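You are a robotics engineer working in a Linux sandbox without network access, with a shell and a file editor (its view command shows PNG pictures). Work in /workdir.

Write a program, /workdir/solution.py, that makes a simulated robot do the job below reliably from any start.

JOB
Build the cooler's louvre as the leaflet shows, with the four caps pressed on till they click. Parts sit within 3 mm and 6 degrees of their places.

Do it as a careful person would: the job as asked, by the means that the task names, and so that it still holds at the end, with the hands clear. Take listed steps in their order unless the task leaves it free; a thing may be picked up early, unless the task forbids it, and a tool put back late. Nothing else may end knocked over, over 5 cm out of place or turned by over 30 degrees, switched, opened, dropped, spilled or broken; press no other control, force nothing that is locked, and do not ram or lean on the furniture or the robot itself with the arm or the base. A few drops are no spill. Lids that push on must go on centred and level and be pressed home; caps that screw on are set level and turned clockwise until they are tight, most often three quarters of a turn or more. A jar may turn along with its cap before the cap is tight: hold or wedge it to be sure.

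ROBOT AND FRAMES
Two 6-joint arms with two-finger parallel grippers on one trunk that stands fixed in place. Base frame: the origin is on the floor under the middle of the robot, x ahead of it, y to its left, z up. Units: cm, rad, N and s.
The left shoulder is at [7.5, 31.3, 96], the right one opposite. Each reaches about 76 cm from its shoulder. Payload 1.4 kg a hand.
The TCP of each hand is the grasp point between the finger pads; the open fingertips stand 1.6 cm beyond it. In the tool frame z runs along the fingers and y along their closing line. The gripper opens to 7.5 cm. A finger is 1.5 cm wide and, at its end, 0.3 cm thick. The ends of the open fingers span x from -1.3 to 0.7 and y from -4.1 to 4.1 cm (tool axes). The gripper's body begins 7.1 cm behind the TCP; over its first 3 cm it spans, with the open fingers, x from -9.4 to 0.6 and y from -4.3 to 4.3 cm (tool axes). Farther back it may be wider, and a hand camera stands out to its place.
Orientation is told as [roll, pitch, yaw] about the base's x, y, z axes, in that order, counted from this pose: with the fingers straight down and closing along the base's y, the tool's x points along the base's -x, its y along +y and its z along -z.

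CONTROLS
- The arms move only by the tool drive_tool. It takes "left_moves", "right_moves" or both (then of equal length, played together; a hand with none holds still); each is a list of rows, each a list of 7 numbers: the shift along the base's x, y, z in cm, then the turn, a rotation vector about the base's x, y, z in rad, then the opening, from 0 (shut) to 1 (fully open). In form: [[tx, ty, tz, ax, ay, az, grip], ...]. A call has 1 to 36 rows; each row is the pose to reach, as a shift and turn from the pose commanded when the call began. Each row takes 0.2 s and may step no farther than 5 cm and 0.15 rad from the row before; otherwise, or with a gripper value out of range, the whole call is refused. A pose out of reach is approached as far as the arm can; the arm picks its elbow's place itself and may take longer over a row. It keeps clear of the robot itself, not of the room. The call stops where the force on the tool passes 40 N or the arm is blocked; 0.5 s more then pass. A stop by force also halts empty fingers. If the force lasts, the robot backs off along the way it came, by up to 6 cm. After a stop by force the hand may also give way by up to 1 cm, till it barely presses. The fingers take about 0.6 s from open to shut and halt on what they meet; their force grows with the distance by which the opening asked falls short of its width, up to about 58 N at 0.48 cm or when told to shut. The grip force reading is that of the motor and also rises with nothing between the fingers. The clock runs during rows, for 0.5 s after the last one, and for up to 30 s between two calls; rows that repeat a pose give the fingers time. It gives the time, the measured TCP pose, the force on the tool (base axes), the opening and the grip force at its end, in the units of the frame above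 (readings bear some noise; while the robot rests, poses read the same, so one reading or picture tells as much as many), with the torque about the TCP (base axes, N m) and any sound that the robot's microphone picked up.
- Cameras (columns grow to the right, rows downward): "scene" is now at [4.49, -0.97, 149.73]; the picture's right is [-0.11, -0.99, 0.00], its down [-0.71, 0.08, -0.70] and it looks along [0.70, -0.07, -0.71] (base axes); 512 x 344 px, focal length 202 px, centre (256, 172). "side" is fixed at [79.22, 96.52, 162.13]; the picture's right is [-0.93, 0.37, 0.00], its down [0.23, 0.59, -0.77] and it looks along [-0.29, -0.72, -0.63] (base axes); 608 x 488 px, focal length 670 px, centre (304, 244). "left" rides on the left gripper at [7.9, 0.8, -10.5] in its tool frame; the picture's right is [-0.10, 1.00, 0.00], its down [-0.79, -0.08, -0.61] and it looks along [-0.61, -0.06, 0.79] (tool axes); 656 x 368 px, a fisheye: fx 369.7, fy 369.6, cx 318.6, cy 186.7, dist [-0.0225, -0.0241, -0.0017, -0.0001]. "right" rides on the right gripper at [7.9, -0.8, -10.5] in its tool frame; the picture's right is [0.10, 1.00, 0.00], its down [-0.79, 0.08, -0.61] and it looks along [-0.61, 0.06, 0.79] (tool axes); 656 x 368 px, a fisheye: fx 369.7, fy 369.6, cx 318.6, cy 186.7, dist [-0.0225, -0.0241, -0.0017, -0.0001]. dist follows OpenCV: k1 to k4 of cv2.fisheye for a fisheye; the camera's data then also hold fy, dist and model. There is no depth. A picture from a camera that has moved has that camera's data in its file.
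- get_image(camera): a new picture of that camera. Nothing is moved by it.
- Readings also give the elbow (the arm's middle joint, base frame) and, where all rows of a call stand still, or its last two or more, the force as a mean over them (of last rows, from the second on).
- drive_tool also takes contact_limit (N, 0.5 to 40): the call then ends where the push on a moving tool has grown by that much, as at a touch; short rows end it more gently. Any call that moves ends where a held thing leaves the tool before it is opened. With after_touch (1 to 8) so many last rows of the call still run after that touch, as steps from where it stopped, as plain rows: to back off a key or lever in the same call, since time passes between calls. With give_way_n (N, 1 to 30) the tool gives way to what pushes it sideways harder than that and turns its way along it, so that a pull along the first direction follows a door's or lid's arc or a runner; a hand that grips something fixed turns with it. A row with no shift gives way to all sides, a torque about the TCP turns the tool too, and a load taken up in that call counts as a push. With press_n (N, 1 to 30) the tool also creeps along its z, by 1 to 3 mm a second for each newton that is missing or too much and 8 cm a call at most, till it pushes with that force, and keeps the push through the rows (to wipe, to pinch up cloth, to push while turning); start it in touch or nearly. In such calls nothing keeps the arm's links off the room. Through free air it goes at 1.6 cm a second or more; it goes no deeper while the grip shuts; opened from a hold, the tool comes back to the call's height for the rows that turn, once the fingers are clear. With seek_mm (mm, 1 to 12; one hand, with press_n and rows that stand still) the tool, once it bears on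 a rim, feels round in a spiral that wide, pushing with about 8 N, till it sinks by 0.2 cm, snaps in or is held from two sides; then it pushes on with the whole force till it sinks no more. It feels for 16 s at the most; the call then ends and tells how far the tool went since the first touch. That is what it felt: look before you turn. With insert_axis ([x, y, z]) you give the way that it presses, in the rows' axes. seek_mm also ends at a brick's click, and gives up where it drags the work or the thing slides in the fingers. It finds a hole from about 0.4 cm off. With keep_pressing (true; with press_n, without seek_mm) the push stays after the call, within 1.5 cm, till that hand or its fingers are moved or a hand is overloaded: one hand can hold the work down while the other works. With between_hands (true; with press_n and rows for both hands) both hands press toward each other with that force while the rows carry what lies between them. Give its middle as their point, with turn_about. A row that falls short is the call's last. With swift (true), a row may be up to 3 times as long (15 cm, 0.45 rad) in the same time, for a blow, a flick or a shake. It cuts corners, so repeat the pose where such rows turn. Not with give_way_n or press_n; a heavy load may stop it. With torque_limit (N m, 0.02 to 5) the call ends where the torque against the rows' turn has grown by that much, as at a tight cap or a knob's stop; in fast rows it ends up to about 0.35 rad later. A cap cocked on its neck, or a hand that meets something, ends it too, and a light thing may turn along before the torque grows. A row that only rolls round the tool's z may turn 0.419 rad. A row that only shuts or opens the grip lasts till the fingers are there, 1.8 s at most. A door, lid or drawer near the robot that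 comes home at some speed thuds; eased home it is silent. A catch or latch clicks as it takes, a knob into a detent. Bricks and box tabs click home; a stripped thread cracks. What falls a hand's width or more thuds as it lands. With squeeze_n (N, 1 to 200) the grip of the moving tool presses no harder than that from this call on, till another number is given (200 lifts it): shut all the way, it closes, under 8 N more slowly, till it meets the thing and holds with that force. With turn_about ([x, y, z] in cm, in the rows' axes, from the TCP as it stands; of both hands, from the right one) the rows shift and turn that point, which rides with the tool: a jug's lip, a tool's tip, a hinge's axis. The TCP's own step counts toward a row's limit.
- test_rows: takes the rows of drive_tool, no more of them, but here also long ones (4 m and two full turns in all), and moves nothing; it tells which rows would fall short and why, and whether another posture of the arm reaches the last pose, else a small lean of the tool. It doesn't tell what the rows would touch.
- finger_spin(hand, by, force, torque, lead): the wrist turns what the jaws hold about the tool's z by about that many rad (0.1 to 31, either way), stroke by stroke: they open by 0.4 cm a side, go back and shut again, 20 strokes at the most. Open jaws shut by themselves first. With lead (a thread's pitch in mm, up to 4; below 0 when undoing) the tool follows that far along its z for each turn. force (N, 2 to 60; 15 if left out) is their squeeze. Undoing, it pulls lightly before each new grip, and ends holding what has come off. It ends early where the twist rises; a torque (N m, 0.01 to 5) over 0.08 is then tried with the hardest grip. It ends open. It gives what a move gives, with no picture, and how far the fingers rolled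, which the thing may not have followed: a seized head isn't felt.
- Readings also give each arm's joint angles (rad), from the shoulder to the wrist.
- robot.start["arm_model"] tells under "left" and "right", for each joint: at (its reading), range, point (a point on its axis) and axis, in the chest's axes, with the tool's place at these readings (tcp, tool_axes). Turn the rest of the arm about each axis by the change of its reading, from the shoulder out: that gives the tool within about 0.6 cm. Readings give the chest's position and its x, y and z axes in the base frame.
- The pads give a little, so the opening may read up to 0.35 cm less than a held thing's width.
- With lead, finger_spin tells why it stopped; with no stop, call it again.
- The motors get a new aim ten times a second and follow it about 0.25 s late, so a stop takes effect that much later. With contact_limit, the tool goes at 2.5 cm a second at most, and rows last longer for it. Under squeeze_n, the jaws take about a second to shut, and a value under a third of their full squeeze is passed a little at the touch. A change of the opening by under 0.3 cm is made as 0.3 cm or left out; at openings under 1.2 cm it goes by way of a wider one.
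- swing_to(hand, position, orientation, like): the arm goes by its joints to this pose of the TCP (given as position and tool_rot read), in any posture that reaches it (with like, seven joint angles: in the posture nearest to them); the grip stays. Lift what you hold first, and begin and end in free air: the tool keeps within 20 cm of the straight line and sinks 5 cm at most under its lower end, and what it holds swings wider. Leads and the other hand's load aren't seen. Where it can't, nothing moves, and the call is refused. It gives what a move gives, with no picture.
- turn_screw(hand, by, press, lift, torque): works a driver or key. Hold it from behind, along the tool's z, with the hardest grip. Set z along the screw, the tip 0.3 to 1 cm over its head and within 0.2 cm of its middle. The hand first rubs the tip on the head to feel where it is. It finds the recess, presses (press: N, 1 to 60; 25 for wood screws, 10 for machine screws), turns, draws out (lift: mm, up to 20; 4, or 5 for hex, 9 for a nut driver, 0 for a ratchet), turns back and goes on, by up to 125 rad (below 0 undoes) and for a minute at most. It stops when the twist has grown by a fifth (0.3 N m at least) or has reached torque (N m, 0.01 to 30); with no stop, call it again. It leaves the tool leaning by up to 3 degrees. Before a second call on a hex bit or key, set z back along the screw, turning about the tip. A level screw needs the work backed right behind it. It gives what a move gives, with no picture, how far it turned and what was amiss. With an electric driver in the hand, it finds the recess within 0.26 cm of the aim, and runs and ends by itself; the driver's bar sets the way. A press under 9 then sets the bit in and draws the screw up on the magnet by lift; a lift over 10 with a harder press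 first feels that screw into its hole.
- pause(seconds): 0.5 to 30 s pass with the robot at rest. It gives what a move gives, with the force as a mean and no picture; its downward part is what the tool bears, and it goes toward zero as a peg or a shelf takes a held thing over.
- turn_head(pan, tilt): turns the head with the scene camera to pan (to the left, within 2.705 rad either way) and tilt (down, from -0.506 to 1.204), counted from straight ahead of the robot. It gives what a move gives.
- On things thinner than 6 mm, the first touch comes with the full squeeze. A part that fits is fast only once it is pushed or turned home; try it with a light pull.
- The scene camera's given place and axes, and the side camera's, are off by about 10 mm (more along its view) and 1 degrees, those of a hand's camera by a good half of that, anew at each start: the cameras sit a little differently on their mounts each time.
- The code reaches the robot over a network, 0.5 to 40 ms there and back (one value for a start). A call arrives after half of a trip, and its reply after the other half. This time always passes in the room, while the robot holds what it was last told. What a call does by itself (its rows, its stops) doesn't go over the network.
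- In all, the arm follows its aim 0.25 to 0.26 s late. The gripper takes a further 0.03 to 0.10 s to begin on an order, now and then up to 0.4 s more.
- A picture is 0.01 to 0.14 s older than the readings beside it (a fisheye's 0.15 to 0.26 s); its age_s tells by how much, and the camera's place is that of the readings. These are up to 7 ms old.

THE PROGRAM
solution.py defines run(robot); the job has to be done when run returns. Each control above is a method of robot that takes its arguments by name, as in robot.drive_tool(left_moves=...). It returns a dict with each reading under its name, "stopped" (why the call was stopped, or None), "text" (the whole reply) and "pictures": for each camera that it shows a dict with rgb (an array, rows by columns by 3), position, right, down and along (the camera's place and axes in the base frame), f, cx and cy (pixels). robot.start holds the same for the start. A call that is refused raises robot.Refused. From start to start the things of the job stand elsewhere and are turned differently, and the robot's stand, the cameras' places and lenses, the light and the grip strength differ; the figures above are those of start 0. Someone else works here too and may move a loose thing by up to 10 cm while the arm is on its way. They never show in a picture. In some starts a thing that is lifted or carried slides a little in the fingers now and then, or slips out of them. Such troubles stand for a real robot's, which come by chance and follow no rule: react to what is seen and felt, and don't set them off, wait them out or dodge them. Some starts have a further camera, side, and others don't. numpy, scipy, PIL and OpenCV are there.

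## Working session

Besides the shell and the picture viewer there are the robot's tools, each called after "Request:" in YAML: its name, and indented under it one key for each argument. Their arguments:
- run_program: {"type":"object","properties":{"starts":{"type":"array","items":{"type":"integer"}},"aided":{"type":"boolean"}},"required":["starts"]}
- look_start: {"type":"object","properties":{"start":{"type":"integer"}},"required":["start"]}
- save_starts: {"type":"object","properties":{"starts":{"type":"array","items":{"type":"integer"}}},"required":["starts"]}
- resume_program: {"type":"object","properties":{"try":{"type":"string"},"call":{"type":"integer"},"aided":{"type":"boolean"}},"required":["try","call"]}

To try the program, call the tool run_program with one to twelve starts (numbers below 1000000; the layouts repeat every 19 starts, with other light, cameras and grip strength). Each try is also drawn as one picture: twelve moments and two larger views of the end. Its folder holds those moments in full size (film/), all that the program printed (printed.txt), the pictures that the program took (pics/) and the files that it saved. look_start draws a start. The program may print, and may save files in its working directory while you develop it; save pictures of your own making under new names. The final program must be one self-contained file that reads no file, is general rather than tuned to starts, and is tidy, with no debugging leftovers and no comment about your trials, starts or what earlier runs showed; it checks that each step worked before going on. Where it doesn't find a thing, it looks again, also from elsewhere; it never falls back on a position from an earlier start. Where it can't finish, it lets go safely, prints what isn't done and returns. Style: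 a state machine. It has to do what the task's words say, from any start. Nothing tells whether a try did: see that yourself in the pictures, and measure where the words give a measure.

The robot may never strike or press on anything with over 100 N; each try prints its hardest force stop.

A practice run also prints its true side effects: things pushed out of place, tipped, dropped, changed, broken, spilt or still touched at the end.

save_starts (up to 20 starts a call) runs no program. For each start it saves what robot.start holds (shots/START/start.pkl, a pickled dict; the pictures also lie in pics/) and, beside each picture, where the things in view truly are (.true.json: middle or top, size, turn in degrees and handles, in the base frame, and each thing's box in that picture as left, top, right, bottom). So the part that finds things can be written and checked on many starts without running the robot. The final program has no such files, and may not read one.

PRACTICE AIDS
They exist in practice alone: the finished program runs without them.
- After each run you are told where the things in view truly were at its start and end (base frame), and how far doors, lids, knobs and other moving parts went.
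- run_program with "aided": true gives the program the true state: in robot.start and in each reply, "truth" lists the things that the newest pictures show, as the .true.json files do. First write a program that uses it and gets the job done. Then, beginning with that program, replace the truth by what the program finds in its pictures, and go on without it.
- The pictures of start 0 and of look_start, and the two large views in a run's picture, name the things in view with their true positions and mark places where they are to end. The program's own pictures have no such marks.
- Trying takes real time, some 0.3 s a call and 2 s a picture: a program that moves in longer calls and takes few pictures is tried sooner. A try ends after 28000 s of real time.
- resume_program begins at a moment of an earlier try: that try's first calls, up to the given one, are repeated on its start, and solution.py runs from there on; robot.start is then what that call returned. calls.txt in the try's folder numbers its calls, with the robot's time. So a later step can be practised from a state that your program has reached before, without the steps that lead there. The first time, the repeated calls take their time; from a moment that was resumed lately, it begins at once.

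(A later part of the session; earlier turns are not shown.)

```bash
cd /workdir; ls; wc -l src/*.py; cat build.py; cat src/l_job.py
```

```text
build.py
dev
keep
pics
runs
shots
solution.py
src
start0
summ.py
    91 src/a_geom.py
   102 src/b_shape.py
   105 src/c_view.py
   150 src/d_fit.py
    64 src/e_kin.py
   102 src/f_parts.py
   238 src/g_hand.py
   198 src/h_world.py
   208 src/i_find.py
   324 src/j_plan.py
    69 src/j_sweep.py
   277 src/k_skills.py
   220 src/l_job.py
  2148 total
import sys,glob
src=''.join(open(f).read() for f in sorted(glob.glob('/workdir/src/[a-z]_*.py')))
if len(sys.argv)==1: src=''.join(l for l in src.splitlines(True) if not l.rstrip().endswith('#D'))
for f in sys.argv[1:]: src+='\n'+(open(f).read() if f.endswith('.py') else f)
open('/workdir/solution.py','w').write(src.rstrip()+'\n')
compile(src,'solution.py','exec'); print(len(src.split('\n')),'lines')
# ---------------------------------------------------------------- the job

WANTED = {VANE: 8, STRIP: 2, LINK_BAR: 1, CAP: 4}


def tour(world, places):
    """Pictures from these places of both hands."""
    views = []
    for hand in world.hands:
        for place in places:
            travel(world, hand, lookout(hand, *place), 0.0)
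            views.append(hand.view())
        travel(world, hand, lookout(hand, *PARKING))
        hand.parked = True
    return views


def take_stock(world, views):
    """Adds the things that the pictures show and that are still missing."""
    if not world.all(STAND):
        T = find_vanes(world, views, list(range(8)))
        if T is not None:
            stand = Thing(STAND, T)
            world.things += [stand] + [Thing(VANE, T @ pose([x, 0, VANE.foot]), stand) for x in SLOTS]
    for kind in (STRIP, LINK_BAR, CAP):
        missing = WANTED[kind] - len(world.all(kind))
        world.things += find_loose(world, views, kind, missing) if missing else []
    strips = world.all(STRIP)
    if len(strips) == 2 and not world.all(REST):
        world.things.append(Thing(REST, world.resting(REST, (strips[0].T + strips[1].T)[:3, 3] / 2, yaw_of(strips[0].T))))
    return all(len(world.all(kind)) == count for kind, count in WANTED.items())


def seats(world):
    """The frame's seats in the leaflet's order; of a kind, those farthest from the parts come first."""
    places = {VANE: [(x, 0, 0.75) for x in SLOTS], LINK_BAR: [(0, 0, 1.75)], STRIP: [(0, s * RAIL, RAIL_TOP) for s in SIDES],
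              CAP: grid([-POST, POST], [-RAIL, RAIL], [RAIL_TOP + 1.0])}
    found = []
    for kind, points in places.items():
        source = np.mean([thing.T[:3, 3] for thing in world.all(kind)] + [BASES["right"]], axis=0)
        found += sorted((Place(kind, world.frame.T @ pose(p), True) for p in points),
                        key=lambda place: -np.linalg.norm(place.T[:3, 3] - source))
    return found


class Job:
    """The state machine: each state does its step and returns the next state."""

    def __init__(self, robot):
        self.world = World(robot)
        self.seats, self.shunned = [], []
        self.move = self.goal = self.eyes = None
        self.troubles = self.strokes = 0

    def run(self):
        state = self.survey
        while state:
            note("STATE", state.__name__)  #D
            try:
                state = state()
            except Trouble as trouble:
                state = self.recover(trouble)

    def empty_seats(self):
        return [seat for seat in self.seats if not any(thing.place is seat for thing in self.world.things)]

    # ------------------------------------------------------------ states

    def survey(self):
        """Finds the frame, the table and the parts."""
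        world, views = self.world, []
        for places in (LOOKOUTS, MORE_LOOKOUTS):
            views += tour(world, places)
            for hand in world.hands:
                own = [view for view in views if view.hand is hand]
                if places is LOOKOUTS:
                    hand.calibrate([hand.first_view] + own[:2])
                if not world.bench:
                    for view in own:
                        view.tool = hand.pose_at(view.joints)
                    find_frame(world, own)
            if world.frame:
                anchor(world, views)
                anchor(world, views)
                world.bench = Bench(world, views)
                if take_stock(world, views):
                    break
        if not world.frame:
            print("The frame was not found.")
            return self.finish
        note("found", [len(world.all(kind)) for kind in WANTED])  #D
        self.seats = seats(world)
        return self.choose

    def search(self):
        """Looks again for the parts that are missing."""
        views = []
        for places in (LOOKOUTS, MORE_LOOKOUTS):
            more = tour(self.world, places)
            anchor(self.world, more)
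            views += more
            if take_stock(self.world, views):
                break
        note("found", [len(self.world.all(kind)) for kind in WANTED])  #D
        return self.choose

    def choose(self):
        """Picks the next move: awkward caps are fetched early, then the seats are filled in order."""
        world, empty = self.world, self.empty_seats()
        if not empty:
            return self.finish
        planner, seat = Planner(world, self.shunned), empty[0]
        self.move = self.fetching(planner) if seat.kind is not CAP else None
        if not self.move:
            filled = self.seats[:self.seats.index(seat)]
            things = [thing for thing in world.all(seat.kind) if thing.place not in filled]
            if seat.kind is CAP:
                things = [thing for thing in things if thing.place not in self.seats]
            self.move = cheapest(planner.direct(thing, seat) for thing in things)
            if things and (not self.move or self.move.cost > 7):
                spots = [s for s in empty[1:] if s.kind is VANE] if seat.kind is VANE else table_spots(world, seat.kind)
                self.move = cheapest([self.move, planner.by_way_of(things, spots, seat)])
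        if not self.move:
            print(f"No {seat.kind.name} that a hand can bring to its seat was found.")
            return self.finish
        m = self.move; note("MOVE", m.thing.kind.name, m.hand.side, m.cost, "lean", m.grip.lean, "tilt", np.degrees(np.arcsin(-m.grip.T[2, 0])), m.thing.T[:2, 3], m.place.T[:2, 3], m.place.seat)  #D
        return self.take

    def awkward_caps(self, limit):
        """The loose caps whose grip would cost more than that once the other parts are in the frame,
        each with its cost as things stand, the cheapest first."""
        world, later = self.world, copy.copy(self.world)
        caps = [cap for cap in world.all(CAP) if cap.place is None]
        for _ in range(2):
            later.things = [t for t in world.things if t.kind not in WANTED] + caps + [Thing(LOUVRE, world.frame.T)]
            caps = [cap for cap in caps if taking_cost(later, cap, cap.T) + 1.5 * cap.misses > limit]
        return sorted(((taking_cost(world, cap, cap.T) + 1.5 * cap.misses, cap) for cap in caps), key=lambda pair: pair[0])

    def fetching(self, planner):
        """A move that brings an awkward cap to a better place: by hand if that is safe, else with a strip."""
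        def by_hand(cap):
            return cheapest(planner.direct(cap, spot) for spot in table_spots(self.world, CAP, 5))

        awkward = self.awkward_caps(EASY)
        move = by_hand(awkward[0][1]) if awkward and awkward[0][0] <= HARD else None
        for _, cap in self.awkward_caps(HARD) if awkward and not move else []:
            move = move or (self.strokes < 14 and planner.sweeping(cap)) or by_hand(cap)
        return move

    def take(self):
        take(self.world, self.move)
        return self.sweep if self.move.sweeps else self.carry

    def sweep(self):
        """With a strip in hand, sweeps a cap that no hand can take well."""
        world, move = self.world, self.move
        self.strokes += 1
        for cost, cap in self.awkward_caps(HARD):
            if cost > HARD and self.strokes < 16:
                stroke = best_stroke(world, move.hand, move.thing, cap, lanes(world, cap), inv(move.thing.grip)[None], np.zeros(1))
                if stroke:
                    note("STROKE", cost, cap.T[:2, 3], stroke.cost, yaw_of(stroke.lane) / DEG, stroke.length, np.degrees(np.arcsin(abs(stroke.plough[2, 0]))))  #D
                    cap.misses = 0
                    sweep(world, move, stroke)
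                    return self.sweep
        return self.carry

    def carry(self):
        self.goal, self.eyes = bring(self.world, self.move)
        return self.set_in

    def set_in(self):
        set_in(self.world, self.eyes, self.move, self.goal)
        return self.press if self.move.place.seat and self.move.thing.kind is CAP else self.release

    def press(self):
        if not press_home(self.move.hand):
            note("NO CLICK")  #D
        return self.release

    def release(self):
        move = self.move
        let_go(move)
        if not check_place(self.world, self.eyes, move.thing, self.goal) and move.place.seat:
            raise Trouble(f"the {move.thing.kind.name} does not sit in its seat")
        move.thing.place = move.place
        if move.place.seat:
            move.thing.T = self.goal
        return self.choose

    def recover(self, trouble):
        """The state to go on with after a step has failed."""
        print(f"Trying again: {trouble}.")
        note("TROUBLE", str(trouble))  #D
        self.troubles += 1
        move = self.move
        if isinstance(trouble, Lost):
            if trouble.thing.hand:
                trouble.thing.held_by(None)
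            move.hand.slide(shifted(move.hand.T, LIFT * EZ), 0.8)
            self.world.things.remove(trouble.thing)
        if self.troubles > 5 or move is None or move.hand.load:
            return self.finish
        self.shunned.append((move.hand, move.grip))
        move.thing.misses += 1
        return self.search if isinstance(trouble, Lost) else self.choose

    def finish(self):
        for hand in self.world.hands:
            if self.world.bench and not hand.load:
                park(self.world, hand)
        left = [seat.kind.name for seat in self.empty_seats()]
        if left or not self.seats:
            print("Not done:", ", ".join(f"{left.count(name)} x {name}" for name in dict.fromkeys(left)) or "everything")
        else:
            print("The louvre is built.")


def run(robot):
    Job(robot).run()
```

```bash
cd /workdir; cat src/k_skills.py
```

```text
# ---------------------------------------------------------------- skills

LOOKOUTS = [(-20, 42, 102, 25), (-5, 27, 99, 0), (15, 44, 102, 27), (28, 34, 103, 12)]
MORE_LOOKOUTS = [(45, 30, 99, 0), (28, 51, 94, 24), (-5, 50, 95, 20), (-40, 34, 103, 12)]
SQUEEZE, LIFT = 30, 4.0


class Trouble(Exception):
    """A step did not work."""


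class Lost(Trouble):
    """A thing is not where it was thought to be."""

    def __init__(self, thing, what):
        super().__init__(f"the {thing.kind.name} {what}")
        self.thing = thing


def travel(world, hand, T, opening=None):
    """Takes a hand to T round what is in its way; the other arm makes room if need be."""
    via, other = [], world.other(hand)
    if hand.joints_for(T)[1] < -1.5:
        raise Trouble(f"the {hand.side} hand can't reach its place")
    if world.bench:
        width = hand.width if hand.load else max(hand.width, opening or 0)
        via, short = route(world, hand, T, width)
        near = arms_apart(hand, hand.joints_for(T)[0][None], width, other, other.joints)[0] < 6
        if (near or short > 0.5) and not other.load and not other.parked:
            park(world, other)
            via, short = route(world, hand, T, width)
        if short > 0.3: note("route short", hand.side, short)  #D
    if np.linalg.norm(change(hand.T, T)[:3]) > 12:
        hand.residual = np.eye(4)
    hand.parked = False
    return hand.settle(T, via, opening)


def park(world, hand):
    if not hand.parked:
        hand.parked = True
        hand.settle(lookout(hand, *PARKING), route(world, hand, lookout(hand, *PARKING), hand.width)[0])
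        hand.residual = np.eye(4)


def look(world, hands, loose, wide=1.0):
    seen = Observation(world, [hand.view() for hand in hands], loose, wide=wide)
    note_look(seen)  #D
    return seen


def watch(world, hand, points, work=None):
    """Takes a hand to where it sees the points well; False if there is no such place."""
    place = watching_pose(world, hand, points, work)
    if place is not None and np.abs(change(hand.T, place)).max() > 1e-6:
        travel(world, hand, place, FULL)
    return place is not None


def locate(world, hands, thing):
    """Looks where exactly a thing lies; what it stands in has gone along with it."""
    before = thing.T
    seen = look(world, hands, {thing: AT_REST})
    if not seen.shows(thing):
        raise Lost(thing, "is not where it was")
    seen.adopt()
    for other in world.things:
        if other is not thing and isinstance(thing.place, Thing) and thing.place in (other, other.place):
            other.T = shifted(other.T, (thing.T - before)[:3, 3] * [1, 1, 0])


def take(world, move):
    """Grips a thing where it is seen to be, and lifts it."""
    hand, thing, grip, handling = move.hand, move.thing, move.grip, HANDLING[move.thing.kind]

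    def grasp(rise):
        return thing.T @ grip.T @ pose(rise * grip.way)

    thing.T = thing.T @ move.taken
    blind = thing.kind is CAP and behind_frame(world, hand, grasp(handling.above), thing)
    if blind:
        locate(world, [h for h in (hand, world.other(hand)) if watch(world, h, apply(thing.T, CAP.hull))] or [hand], thing)
    travel(world, hand, grasp(handling.above + 2.5), grip.opening)
    for attempt in range(7):
        if not blind:
            locate(world, [hand], thing)
        elif not attempt:
            look(world, [hand], {}, 0.4).adopt()
        miss = np.abs(change(hand.T, grasp(handling.above))) / (1 + attempt / 4)
        note("take", hand.side, thing.kind.name, change(hand.T, grasp(handling.above)))  #D
        if miss[:2].max() < 0.12 and miss[2] < 0.35 and miss[3:].max() < 0.02:
            hand.slide(grasp(-grip.dip))
            note("down", change(hand.T, grasp(0)), hand.force)  #D
            if np.linalg.norm(change(hand.T, grasp(0))[:3]) < 0.45 + 0.05 * attempt:
                break
            hand.slide(grasp(handling.above + 1), 0.8)
        hand.home(grasp(handling.above), np.zeros((1, 3)), 0.08, 1.0)
    else:
        raise Trouble(f"the fingers can't get at the {thing.kind.name}")
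    hand.grip(0.0, squeeze_n=SQUEEZE)
    note("shut", hand.width, hand.reply[hand.side + "_grip_force"], change(hand.T, grasp(0)))  #D
    if not grip.width - min(0.45, 0.7 * grip.width) < hand.width < grip.opening - 0.35:
        hand.grip(grip.opening)
        hand.slide(grasp(handling.above + 2), 0.8)
        raise Trouble(f"the fingers missed the {thing.kind.name}")
    move.origin = Place(thing.kind, thing.T)
    thing.held_by(hand)
    thing.place = None
    centre(thing, grip)
    hand.slide(shifted(hand.T, LIFT * EZ), 0.8)


def centre(thing, grip):
    """Reckons with the fingers' having brought the thing between them into line."""
    middle = thing.kind.hull.mean(0)
    if thing.kind is CAP and thing.hand.width < grip.width + 0.05:
        askew = np.cross(thing.grip[:3, 2], unit(thing.grip[:3, 2] * [1, 0, 1]))
        thing.grip = thing.grip @ pose(middle) @ pose(rot=turn(askew @ thing.grip[:3, :3])) @ pose(-middle)
    thing.grip = shifted(thing.grip, -EY * apply(thing.grip, middle)[1])


def check_hold(move):
    if move.hand.width < move.grip.width - min(0.6, 0.7 * move.grip.width):
        raise Lost(move.thing, "slipped out of the fingers")


def behold(world, hands, move):
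    """Finds how a held thing sits in the fingers, and where."""
    thing = move.thing
    check_hold(move)
    for scale in (1, 4):
        seen = look(world, hands, {thing: (CAP_IN_HAND if thing.kind is CAP and scale == 1 else IN_HAND) * scale}, scale ** 0.3)
        if seen.shows(thing):
            seen.adopt()
            return
    note("NOT SHOWN")  #D
    seen.adopt([])


def misses(thing, T):
    marks = HANDLING[thing.kind].marks
    return apply(thing.T, marks) - apply(T, marks)


def bring(world, move):
    """Carries a held thing over its place, with the other hand watching; gives its goal and the hands that see it."""
    hand, thing, place, handling = move.hand, move.thing, move.place, HANDLING[move.thing.kind]
    grip = copy.copy(move.grip)
    grip.T = inv(thing.grip)
    costs, turned = stances(world, hand, thing.kind, place.T, [grip], [], place)
    if not np.isfinite(costs[0]):
        turned = stances(world, hand, thing.kind, place.T, [move.grip], [], place)[1]
    goal, hands, watcher = place.T @ turned[0], [hand], world.other(hand)
    work = np.array([shifted(goal, rise * EZ) @ grip.T for rise in (handling.entry, 0, 4.2, 7)])
    travel(world, hand, work[2])
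    if watch(world, watcher, apply(goal, thing.kind.sight_points) + handling.entry * EZ, work):
        hands.append(watcher)
    behold(world, hands, move)
    return goal, hands


def sweep(world, move, stroke):
    """Pushes a cap along its lane with the end of the held strip, and looks after each stage whether it came along."""
    hand, strip, cap, along = move.hand, move.thing, stroke.cap, stroke.lane[:3, 0]

    def strip_at(ahead, rise=0.0):
        return pose(cap.T[:3, 3] + ahead * along + rise * EZ, stroke.lane[:3, :3]) @ stroke.plough

    def go(ahead, rise=0.0):
        return hand.follow(strip_at(ahead, rise) @ inv(strip.grip))

    def sees_cap(doubt):
        check_hold(move)
        seen = look(world, hands, {strip: IN_HAND, cap: AT_REST * [doubt, doubt, 1, 1, 1, 1]}, 1.5)
        seen.adopt([thing for thing in (strip, cap) if seen.shows(thing)])
        cap.T = world.resting(CAP, cap.T[:3, 3], 0.0)
        note("sweep cap", apply(inv(stroke.lane), cap.T[:3, 3]), seen.shows(cap), "tip", apply(inv(stroke.lane) @ strip.T @ inv(stroke.plough), np.zeros(3)), seen.shows(strip), hand.force)  #D
        return seen.shows(cap)

    lag, hands, watcher = hand.lag, [hand], world.other(hand)
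    strips = np.array([strip_at(ahead, rise) for rise in (0, LIFT) for ahead in (-RUN_IN, stroke.length)])
    travel(world, hand, strips[2] @ inv(strip.grip))
    points = np.vstack([apply(stroke.lane, grid(np.linspace(0, stroke.length, 4), SIDES, [0.3, 1.5])),
                        *(apply(T, STRIP.shape.core[::3]) for T in strips[:2])])
    if watch(world, watcher, points[points[:, 2] < world.table + 7], strips @ inv(strip.grip)):
        hands.append(watcher)
    for rise in (1.5, 0.0):
        sees_cap(1)
        go(-RUN_IN, rise)
    sees_cap(1)
    for stage in range(int(stroke.length / 2.5) + 2):
        ahead = min(stroke.length - (cap.T - stroke.lane)[:3, 3] @ along, 2.5)
        if ahead < 0.4 or not go(ahead):
            break
        cap.T = expected = shifted(cap.T, ahead * along)
        if sees_cap(2.5) and np.linalg.norm((cap.T - expected)[:3, 3]) > 1.0:
            break
    hand.follow(shifted(hand.T, 0.3 * EZ - 0.6 * along))
    hand.lag = lag
    hand.slide(shifted(hand.T, LIFT * EZ), 0.8)
    if not (sees_cap(1) or sees_cap(4)) and watcher in hands:
        raise Lost(cap, "is not where it was swept to")


def line_up(world, hands, move, T):
    """Brings a held thing to T, from above, by looking and correcting."""
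    thing, handling = move.thing, HANDLING[move.thing.kind]
    tolerance = handling.tolerance if move.place.seat else 0.2
    for attempt in range(4):
        move.hand.home(T @ inv(thing.grip), apply(thing.grip, handling.marks), tolerance, handling.drop)
        behold(world, hands, move)
        miss = np.abs(misses(thing, T)).max(0)
        note("line", thing.kind.name, step_of(inv(T) @ thing.T), thing.hand.force)  #D
        if miss[:2].max() < tolerance * (1.5 + attempt / 3) and miss[2] < 0.25:
            return


def lower(thing, T):
    """Lowers a held thing to T in short steps; False as soon as it is held up."""
    height = thing.T[2, 3] - T[2, 3]
    while height > 0:
        height = max(0.0, height - 0.95)
        thing.hand.slide(shifted(T, height * EZ) @ inv(thing.grip), 0.25)
        note("lower", height, step_of(inv(T) @ thing.T), thing.hand.force)  #D
        if misses(thing, T)[:, 2].max() > height + 0.4:
            return False
    return True


def set_in(world, hands, move, goal):
    """Lowers a held thing into its place, trying again wherever it is held up."""
    thing, handling = move.thing, HANDLING[move.thing.kind]
    release = shifted(goal, move.place.seat * move.grip.release * EZ)
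    for attempt in range(10):
        aside = 0.03 * max(attempt - 2, 0) * np.array([np.cos(2.4 * attempt), np.sin(2.4 * attempt), 0])
        line_up(world, hands, move, shifted(goal, handling.entry * EZ + aside))
        lowered = lower(thing, shifted(release, aside))
        behold(world, hands, move)
        miss = np.abs(misses(thing, release)).max(0)
        note("IN" if lowered else "HELD UP", step_of(inv(goal) @ thing.T), thing.hand.force)  #D
        if miss[2] < 0.42 and (miss[:2].max() < 0.4 or not move.place.seat):
            return
    raise Trouble(f"the {thing.kind.name} does not go in")


def press_home(hand):
    """Presses down harder and harder till there is a click."""
    for step in range(8):
        hand.press(5.0)
        note("press", 5 * step + 5, hand.T[:3, 3], hand.force, hand.reply["text"].split("\n")[-1][-30:])  #D
        if "snap" in hand.reply["text"] or "click" in hand.reply["text"]:
            hand.slide(hand.T, 1.0)
            return True
    hand.slide(hand.T, 1.0)
    return False


def let_go(move):
    hand, thing = move.hand, move.thing
    thing.held_by(None)
    hand.grip(max(hand.width, move.grip.width) + 1.2)
    hand.slide(hand.T @ pose((HANDLING[thing.kind].above + 2.5) * move.grip.way), 0.8)


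def check_place(world, hands, thing, goal):
    """Looks whether a thing that was let go sits at its goal."""
    thing.T = goal
    seen = look(world, hands, {thing: IN_HAND * [1, 1, 2, 1, 1, 1]})
    if not seen.shows(thing):
        raise Lost(thing, "is not where it was put")
    seen.adopt()
    rests = HANDLING[thing.kind].marks + (PIN * EZ if thing.kind is VANE else 0)
    miss = np.abs(apply(thing.T, rests) - apply(goal, rests)).max(0)
    note("LEFT", thing.kind.name, step_of(inv(goal) @ thing.T))  #D
    return miss[:2].max() < 0.45 and miss[2] < 0.3
```

```bash
cd /workdir; cat src/a_geom.py src/b_shape.py src/c_view.py src/d_fit.py
```

```text
import copy

import cv2
import numpy as np
from scipy import ndimage
from scipy.spatial import ConvexHull, cKDTree
from scipy.spatial.distance import cdist
from scipy.spatial.transform import Rotation

# ---------------------------------------------------------------- rigid poses

EX, EY, EZ = np.eye(3)
DOWN = np.diag([-1.0, 1.0, -1.0])      # the tool's axes at roll = pitch = yaw = 0
DEG = np.pi / 180


def unit(v):
    return v / np.maximum(np.linalg.norm(v, axis=-1, keepdims=True), 1e-12)


def turn(vector):
    return cv2.Rodrigues(np.array(vector, float))[0]


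def turn_of(rot):
    return Rotation.from_matrix(rot).as_rotvec()


def pose(position=(0, 0, 0), rot=None):
    T = np.eye(4)
    T[:3, 3] = position
    if rot is not None:
        T[:3, :3] = rot
    return T


def level(position, yaw=0.0):
    return pose(position, turn(EZ * yaw))


def inv(T):
    return pose(-T[:3, :3].T @ T[:3, 3], T[:3, :3].T)


def apply(T, points):
    if T.ndim == 2:
        return np.asarray(points, float) @ T[:3, :3].T + T[:3, 3]
    return points @ np.swapaxes(T[..., :3, :3], -1, -2) + T[..., None, :3, 3]


def nudge(step):
    """The pose for six numbers: a shift and a rotation vector."""
    return pose(step[:3], turn(step[3:]))


def step_of(T):
    return np.r_[T[:3, 3], turn_of(T[:3, :3])]


def shifted(T, shift):
    T = T.copy()
    T[..., :3, 3] += shift
    return T


def change(start, end):
    """The shift and turn from one pose to another, in the base's axes."""
    return np.r_[end[:3, 3] - start[:3, 3], turn_of(end[:3, :3] @ start[:3, :3].T)]


def changed(T, step):
    return pose(T[:3, 3] + step[:3], turn(step[3:]) @ T[:3, :3])


def yaw_of(T):
    return np.arctan2(T[1, 0], T[0, 0])


def wrap(angle, period=2 * np.pi):
    return (angle + period / 2) % period - period / 2


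def grid(*axes):
    return np.stack(np.meshgrid(*axes, indexing="ij"), -1).reshape(-1, len(axes))


def span(half, step):
    n = int(round(half / step))
    return np.arange(-n, n + 1) * step


# ---------------------------------------------------------------- solid models

def box(low, high):
    return grid(*zip(low, high))


def prism(outline, axis, low, high):
    return np.array([np.insert(np.array(p, float), axis, c) for p in outline for c in (low, high)])


class Shape:
    """A union of convex blocks (corner lists) and rods (end, end, radius), with its edges."""

    def __init__(self, blocks, rods=(), rings=(), pitch=0.2):
        self.rods = [(np.array(a, float), np.array(b, float), r) for a, b, r in rods]
        self.pitch = pitch
        angles = np.arange(10) * np.pi / 5
        round_blocks = [np.vstack([self.circle(end, b - a, r, angles)[0] for end in (a, b)])
                        for a, b, r in self.rods]
        self.blocks = [np.unique(np.array(b, float), axis=0) for b in blocks] + round_blocks
        planes = [np.unique(ConvexHull(b).equations.round(5), axis=0) for b in self.blocks]
        self.planes = np.vstack(planes).astype(np.float32)
        self.firsts = np.cumsum([0] + [len(p) for p in planes[:-1]])
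        self.corners = np.vstack(self.blocks)
        solid = self.blocks[:len(blocks)] or self.blocks
        self.core = np.vstack([0.6 * b + 0.4 * b.mean(0) for b in solid])
        points, tangents = [np.zeros((0, 3))], [np.zeros((0, 3))]
        for corners, faces in zip(self.blocks[:len(blocks)], planes):
            on = np.abs(corners @ faces[:, :3].T + faces[:, 3]) < 1e-3
            for i, j in zip(*np.nonzero(np.triu(on.astype(int) @ on.T >= 2, 1))):
                line, way = self._line(corners[i], corners[j])
                n1, n2 = faces[on[i] & on[j], :3][:2]
                if n1 @ n2 < 0.95:
                    keep = self._is_crease(line, way[0], n1, n2)
                    points.append(line[keep])
                    tangents.append(way[keep])
        for centre, axis, r in list(rings) + [(e, b - a, r) for a, b, r in self.rods for e in (a, b)]:
            count = max(10, int(2 * np.pi * r / pitch))
            line, way = self.circle(centre, axis, r, np.arange(count) * 2 * np.pi / count)
            points.append(line)
            tangents.append(way)
        self.points, self.tangents = np.vstack(points), np.vstack(tangents)

    @staticmethod
    def circle(centre, axis, radius, angles):
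        axis = unit(np.array(axis, float))
        u = unit(np.cross(axis, np.eye(3)[np.argmin(np.abs(axis))]))
        out = np.outer(np.cos(angles), u) + np.outer(np.sin(angles), np.cross(axis, u))
        return centre + radius * out, np.cross(axis, out)

    def _line(self, a, b):
        count = max(1, int(np.linalg.norm(b - a) / self.pitch))
        part = (np.arange(count) + 0.5) / count
        return a + np.outer(part, b - a), np.tile(unit(b - a), (count, 1))

    def _is_crease(self, line, way, n1, n2):
        """False where a neighbouring block buries the edge or continues its face."""
        out = np.linalg.solve(np.array([n1, n2, way]), [[1, 1, -1], [1, -1, 1], [0, 0, 0]]).T
        filled = sum((self.depth(line + 0.02 * o) < 0).astype(int) for o in out)
        return filled % 2 == 0

    def depth(self, points):
        """About the distance of points from the solid, negative inside."""
        return np.maximum.reduceat(points @ self.planes[:, :3].T + self.planes[:, 3], self.firsts, 1).min(1)

    def edges(self, eye):
        """Points and directions along all creases and the rods' outlines as seen from eye."""
        points, tangents = [self.points], [self.tangents]
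        for a, b, r in self.rods:
            side = r * unit(np.cross(b - a, eye - a))
            for s in (side, -side):
                line, way = self._line(a + s, b + s)
                points.append(line)
                tangents.append(way)
        return np.vstack(points), np.vstack(tangents)

    def hides(self, eye, points, margin=-0.015):
        """Whether the solid, grown by margin, lies between eye and each point."""
        normals = self.planes[:, :3]
        room = (margin - self.planes[:, 3] - normals @ eye).astype(np.float32)
        rate = (points - eye).astype(np.float32) @ normals.T
        rate[np.abs(rate) < 1e-7] = 1e-7
        t = room / rate
        enter = np.maximum.reduceat(np.where(rate < 0, t, 0), self.firsts, 1)
        leave = np.minimum.reduceat(np.where(rate > 0, t, 1), self.firsts, 1)
        return (np.maximum(enter, 0) < np.minimum(leave, 1)).any(1)


class Wire:
    """Straight edges alone: (end, end, number of points)."""

    def __init__(self, lines):
        self.points = np.vstack([np.linspace(a, b, n) for a, b, n in lines])
        self.tangents = np.vstack([np.tile(unit(np.subtract(b, a)), (n, 1)) for a, b, n in lines])

    def edges(self, eye):
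        return self.points, self.tangents

    def hides(self, eye, points, margin):
        return np.zeros(len(points), bool)


# ---------------------------------------------------------------- pictures

GAMMA = 1.6                             # a blurred edge is steepest at its true place in brightness to this power


def ramp(value, zero, one):
    return np.clip((value - zero) / (one - zero), 0, 1)


class Picture:
    """One fisheye picture of a hand camera; points are in the camera's axes."""

    def __init__(self, data):
        self.rgb = np.asarray(data["rgb"])
        self.focal = np.float32([data["f"], data["fy"]])
        self.centre = np.float32([data["cx"], data["cy"]])
        self.dist = [float(k) for k in data["dist"]]
        self.size = np.array(self.rgb.shape[1::-1])
        self.tone = np.log(cv2.GaussianBlur(np.float32(self.rgb), (0, 0), 0.7) + 25)
        self.light = cv2.GaussianBlur(np.float32(self.rgb) ** GAMMA, (0, 0), 0.7)
        self._responses, self._likeness = {}, {}

    def _bend(self, angle):
        k, t = self.dist, angle * angle
        return 1 + t * (k[0] + t * (k[1] + t * (k[2] + t * k[3])))

    def project(self, points):
        radius = np.sqrt(points[..., 0] ** 2 + points[..., 1] ** 2 + 1e-12)
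        angle = np.arctan2(radius, points[..., 2])
        scale = angle * self._bend(np.minimum(angle, 1.3)) / radius
        return points[..., :2] * scale[..., None] * self.focal + self.centre

    def rays(self, pixels):
        flat = (np.asarray(pixels, float) - self.centre) / self.focal
        bent = np.maximum(np.linalg.norm(flat, axis=-1), 1e-9)
        angle = bent
        for _ in range(6):
            angle = bent / self._bend(angle)
        return np.concatenate([flat * (np.sin(angle) / bent)[..., None], np.cos(angle)[..., None]], -1)

    def inside(self, pixels, border=3):
        within = (pixels > border) & (pixels < np.float32(self.size - 1 - border))
        return within[..., 0] & within[..., 1]

    @staticmethod
    def sample(image, pixels):
        shape = pixels.shape[:-1]
        flat = pixels.reshape(len(pixels), -1, 2).astype(np.float32)
        values = cv2.remap(image, flat[..., 0], flat[..., 1], cv2.INTER_LINEAR, borderMode=cv2.BORDER_REPLICATE)
        return values.reshape(shape + image.shape[2:])

    def response(self, blur=0):
        """For eight directions, how much each pixel looks like an edge across that direction."""
        if blur not in self._responses:
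            if blur:
                layers = [cv2.GaussianBlur(cv2.dilate(np.float32(m), np.ones((3, 3))), (0, 0), blur) for m in self.response()]
            else:
                gx, gy = (cv2.Sobel(self.tone, cv2.CV_32F, *order, scale=0.125) for order in ((1, 0), (0, 1)))
                xx, xy, yy = ((a * b).mean(2) for a, b in ((gx, gx), (gx, gy), (gy, gy)))
                floor = 0.012 ** 2 + 3 * np.median(xx + yy)
                across = (np.cos(a) ** 2 * xx + np.sin(2 * a) * xy + np.sin(a) ** 2 * yy
                          for a in np.arange(8) * np.pi / 8)
                layers = [np.maximum(3 * part - 2 * (xx + yy), 0) / (xx + yy + floor) for part in across]
            self._responses[blur] = np.array(layers, np.float16)
        return self._responses[blur]

    def likeness(self, colour):
        """From 0 to 1, how well each pixel has that colour, judged against the table's wood."""
        if not self._likeness:
            red, green, blue = np.moveaxis(self.tone, -1, 0)
            warm = red - blue
            near = np.s_[:self.size[1] * 2 // 3]
            wood = warm[near] > min(0.25, np.percentile(warm[near], 70))
            wood_warm, wood_red, wood_green = (np.median(m[near][wood]) for m in (warm, red, green))
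            plain = ramp(warm, 0.7 * wood_warm, 0.35 * wood_warm) * ramp(warm, -0.45, -0.3)
            blueness = ramp(warm, -0.2, -0.45)
            self._likeness = {
                "blue": blueness,
                "orange": ramp(warm - wood_warm, 0.15, 0.45) * ramp(red - wood_red, -0.25, 0.05),
                "white": plain * ramp(green - wood_green, 0.0, 0.35),
                "cream": ramp(warm, 1.1 * wood_warm, 0.6 * wood_warm) * ramp(green - wood_green, 0.0, 0.3),
                "grey": plain * ramp(green - wood_green, 0.65, 0.4),
                "black": plain * ramp(red - wood_red, -0.25, -0.55) * (1 - cv2.dilate(blueness, np.ones((5, 5)))),
                "wood": ramp(warm, 0.4 * wood_warm, 0.7 * wood_warm)}
        return self._likeness[colour].astype(np.float32)

    def find_edges(self, pixels, normals, reach):
        """Along each normal, the offset in pixels of the likeliest edge, and a weight from 0 to 1."""
        steps = span(reach + 1.0, 0.5)
        lines = pixels[:, None] + steps[:, None] * normals[:, None]
        along = (normals[:, ::-1] * [1, -1])[:, None]
        profile = sum(self.sample(self.light, lines + k * along) for k in (-1.2, 0, 1.2)) / 3
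        mean = profile.mean(1, keepdims=True) + 1
        profile = profile / (GAMMA * mean * (1 + 25 / mean ** (1 / GAMMA)))
        slope = np.sqrt(((profile[:, 2:] - profile[:, :-2]) ** 2).mean(2))
        before, middle, after = slope[:, :-2], slope[:, 1:-1], slope[:, 2:]
        steps = steps[2:-2]
        strength = middle ** 2 / (middle ** 2 + 0.025 ** 2) * ((middle >= before) & (middle >= after))
        best = np.argmax(strength * np.sqrt(middle) * np.exp(-1.5 * (steps / reach) ** 2), 1)
        pick = np.arange(len(best)), best
        curve = np.minimum(before[pick] - 2 * middle[pick] + after[pick], -1e-9)
        fine = np.clip(0.25 * (before[pick] - after[pick]) / curve, -0.25, 0.25)
        return steps[best] + fine, strength[pick]


# ---------------------------------------------------------------- fitting models to pictures

def direction(normals):
    """Which of eight directions in the picture each normal has."""
    return np.round(np.arctan2(normals[:, 1], normals[:, 0]) * 8 / np.pi).astype(int) % 8


class Sight:
    """A shape at a pose in a picture's camera axes; one that is not used only hides the others."""

    def __init__(self, picture, shape, T, used=True, margin=-0.015, colour=None, weight=1.0):
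        self.picture, self.shape, self.T = picture, shape, T
        self.used, self.margin, self.colour, self.weight = used, margin, colour, weight

    def hides(self, points, margin=None):
        back = inv(self.T)
        return self.shape.hides(back[:3, 3], apply(back, points), self.margin if margin is None else margin)

    def in_view(self, points, sights):
        """Which of the points (shape's axes) lie in the picture, with no other shape before them."""
        seen = apply(self.T, points)
        free = (seen[:, 2] > 1) & self.picture.inside(self.picture.project(seen))
        for other in sights:
            if other.picture is self.picture and other is not self and free.any():
                free[free] = ~other.hides(seen[free])
        return free

    def outline(self, sights, most=700):
        """The visible edge points (shape's axes) and their normals in the picture."""
        picture, most = self.picture, int(most * self.weight)
        points, tangents = self.shape.edges(inv(self.T)[:3, 3])
        seen = apply(self.T, points)
        pixels = picture.project(seen)
        way = picture.project(apply(self.T, points + 0.05 * tangents)) - pixels
        size = 0.05 * picture.focal[0] / np.linalg.norm(seen, axis=1)
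        index = np.nonzero((seen[:, 2] > 1) & picture.inside(pixels) & (np.linalg.norm(way, axis=1) > 0.15 * size))[0]
        index = index[::max(1, len(index) // (4 * most))]
        if len(index):
            index = index[~self.hides(seen[index], -0.015)]
        index = index[self.in_view(points[index], sights)]
        normals = unit(way[index, ::-1] * [1, -1])
        if len(index) > 1:
            i, j = cKDTree(pixels[index]).query_pairs(3.0, output_type="ndarray").T
            apart = np.abs(((pixels[index[i]] - pixels[index[j]]) * normals[i]).sum(1))
            twin = (np.abs((normals[i] * normals[j]).sum(1)) > 0.85) & (apart > 0.8) & (apart < 2.0)
            single = ~np.isin(np.arange(len(index)), np.r_[i[twin], j[twin]])
            if single.mean() > 0.3:
                index, normals = index[single], normals[single]
        keep = np.unique(np.linspace(0, len(index) - 1, min(most, len(index))).astype(int))
        return points[index[keep]], normals[keep]

    def pixels(self, points):
        return self.picture.project(apply(self.T, points))

    def ends_score(self, sights, axis, shifts):
        """How well a long shape's ends lie on the picture, for each shift along its axis."""
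        points, normals = self.outline(sights)
        along = points @ axis
        way = unit(self.pixels(points + 0.05 * axis) - self.pixels(points))
        ends = (np.abs((way * normals).sum(1)) > 0.4) & (np.abs(along) > 0.7 * (self.shape.corners @ axis).max())
        if not ends.any():
            return np.zeros(len(shifts))
        moved, outward = points[ends] + shifts[:, None, None] * axis, 0.25 * np.sign(along[ends, None]) * axis
        u, v = np.moveaxis(np.clip(self.pixels(moved) + 0.5, 0, self.picture.size - 1).astype(int), -1, 0)
        inner, outer = (self.picture.sample(self.picture.likeness(self.colour), self.pixels(moved - s * outward)) for s in SIDES)
        return (self.picture.response(0.8)[direction(normals[ends]), v, u] + 0.7 * (inner - outer)).sum(1)


def search(scene, start, offsets, blur, most=120):
    """How well scene(start + offset) lies on its pictures, for each offset; shifts are taken as linear."""
    sights = scene(start)
    moved = [scene(start + 1e-3 * e) if offsets[:, k].any() else sights for k, e in enumerate(np.eye(len(start)))]
    batches = np.array_split(offsets.astype(np.float32), len(offsets) // 1000 + 1)

    def mean_on(n, points, layers, which, unseen):
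        """For each offset, the mean of a layer for each point at the pixel where that point shows."""
        picture, seen, means = sights[n].picture, apply(sights[n].T, points), []
        rates = np.array([(apply(m[n].T, points) - seen) / 1e-3 for m in moved], np.float32)
        for batch in batches:
            pixels = picture.project(seen.astype(np.float32) + np.tensordot(batch, rates, 1))
            u, v = np.moveaxis(np.clip(pixels + 0.5, 0, np.float32(picture.size - 1)).astype(np.int32), -1, 0)
            means.append(np.where(picture.inside(pixels, 1), layers[which, v, u], np.float32(unseen)).mean(1, np.float32))
        return np.concatenate(means)

    total, count = np.zeros(len(offsets)), 0
    for n, sight in enumerate(sights):
        points, normals = sight.outline(sights, most) if sight.used else ((), ())
        if len(points) < 4:
            continue
        score = mean_on(n, points, sight.picture.response(blur), direction(normals), 0.2)
        core = sight.shape.core[sight.in_view(sight.shape.core, sights)][:most] if sight.colour else ()
        if len(core):
            score += 0.4 * mean_on(n, core, sight.picture.likeness(sight.colour)[None], 0, 0.5)
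        total += len(points) * score
        count += len(points)
    return total / max(count, 1)


def home_in(scene, start, sigma, tries=4000):
    """The numbers, within a few sigma of start, at which the scene lies best on its pictures."""
    random = np.random.default_rng(0)
    x = start
    for scale, blur, count in ((1.2, 3.0, tries), (0.4, 1.5, tries // 3), (0.15, 0.8, tries // 5)):
        offsets = random.standard_normal((count, len(x))) * sigma * scale
        offsets[0] = 0
        strain = (((x + offsets - start) / np.maximum(sigma, 1e-6)) ** 2).sum(1)
        x = x + offsets[np.argmax(search(scene, x, offsets, blur) - 0.002 * strain)]
    return x


class Fit:
    """Adjusts the numbers x of scene(x) till its shapes lie on the edges of their pictures.

    Beforehand x is zero, give or take sigma. Afterwards `match` tells for each sight the share
    of its edge points that lie on an edge, and `count` how many there are."""

    def __init__(self, scene, sigma, start=None, reaches=(4, 3, 2, 2, 1.5)):
        sigma = np.asarray(sigma, float)
        x = np.zeros(len(sigma)) if start is None else np.array(start, float)
        outlines = None
        for stage, reach in enumerate(reaches):
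            sights = scene(x)
            if stage % 2 == 0:
                outlines = {n: s.outline(sights) for n, s in enumerate(sights) if s.used}
            moved = [scene(x + 1e-4 * e) for e in np.eye(len(x))]
            self.match, self.count = np.zeros(len(sights)), np.zeros(len(sights), int)
            rows, misses, weights = [np.zeros((0, len(x)))], [[]], [[]]
            for n, (points, normals) in outlines.items():
                if len(points) < 4:
                    continue
                pixels = sights[n].pixels(points)
                miss, weight = sights[n].picture.find_edges(pixels, normals, max(reach, 2.0))
                rates = [((m[n].pixels(points) - pixels) * normals).sum(1) / 1e-4 for m in moved]
                self.match[n], self.count[n] = np.mean(weight * (np.abs(miss) < 1.0)), len(points)
                rows.append(np.array(rates).T)
                misses.append(miss)
                alike = np.abs(normals @ normals.T) > 0.92
                weights.append(weight * sights[n].weight ** 2 / (1 + alike.sum(1) / 20))
            rows, misses, weights = np.vstack(rows), np.hstack(misses), np.hstack(weights)
            step = np.zeros(len(x))
            for _ in range(5):
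                trust = weights / (1 + ((misses - rows @ step) / (0.35 * reach)) ** 2) ** 2 / 0.4 ** 2
                self.information = rows.T @ (trust[:, None] * rows) + np.diag(sigma ** -2.0)
                step = np.linalg.solve(self.information, rows.T @ (trust * misses) - x / sigma ** 2)
            x = x + step
        self.x, self.sights = x, scene(x)
        self.covariance = np.linalg.inv(self.information)
        self.quality = self.match @ self.count / max(self.count.sum(), 1)
```

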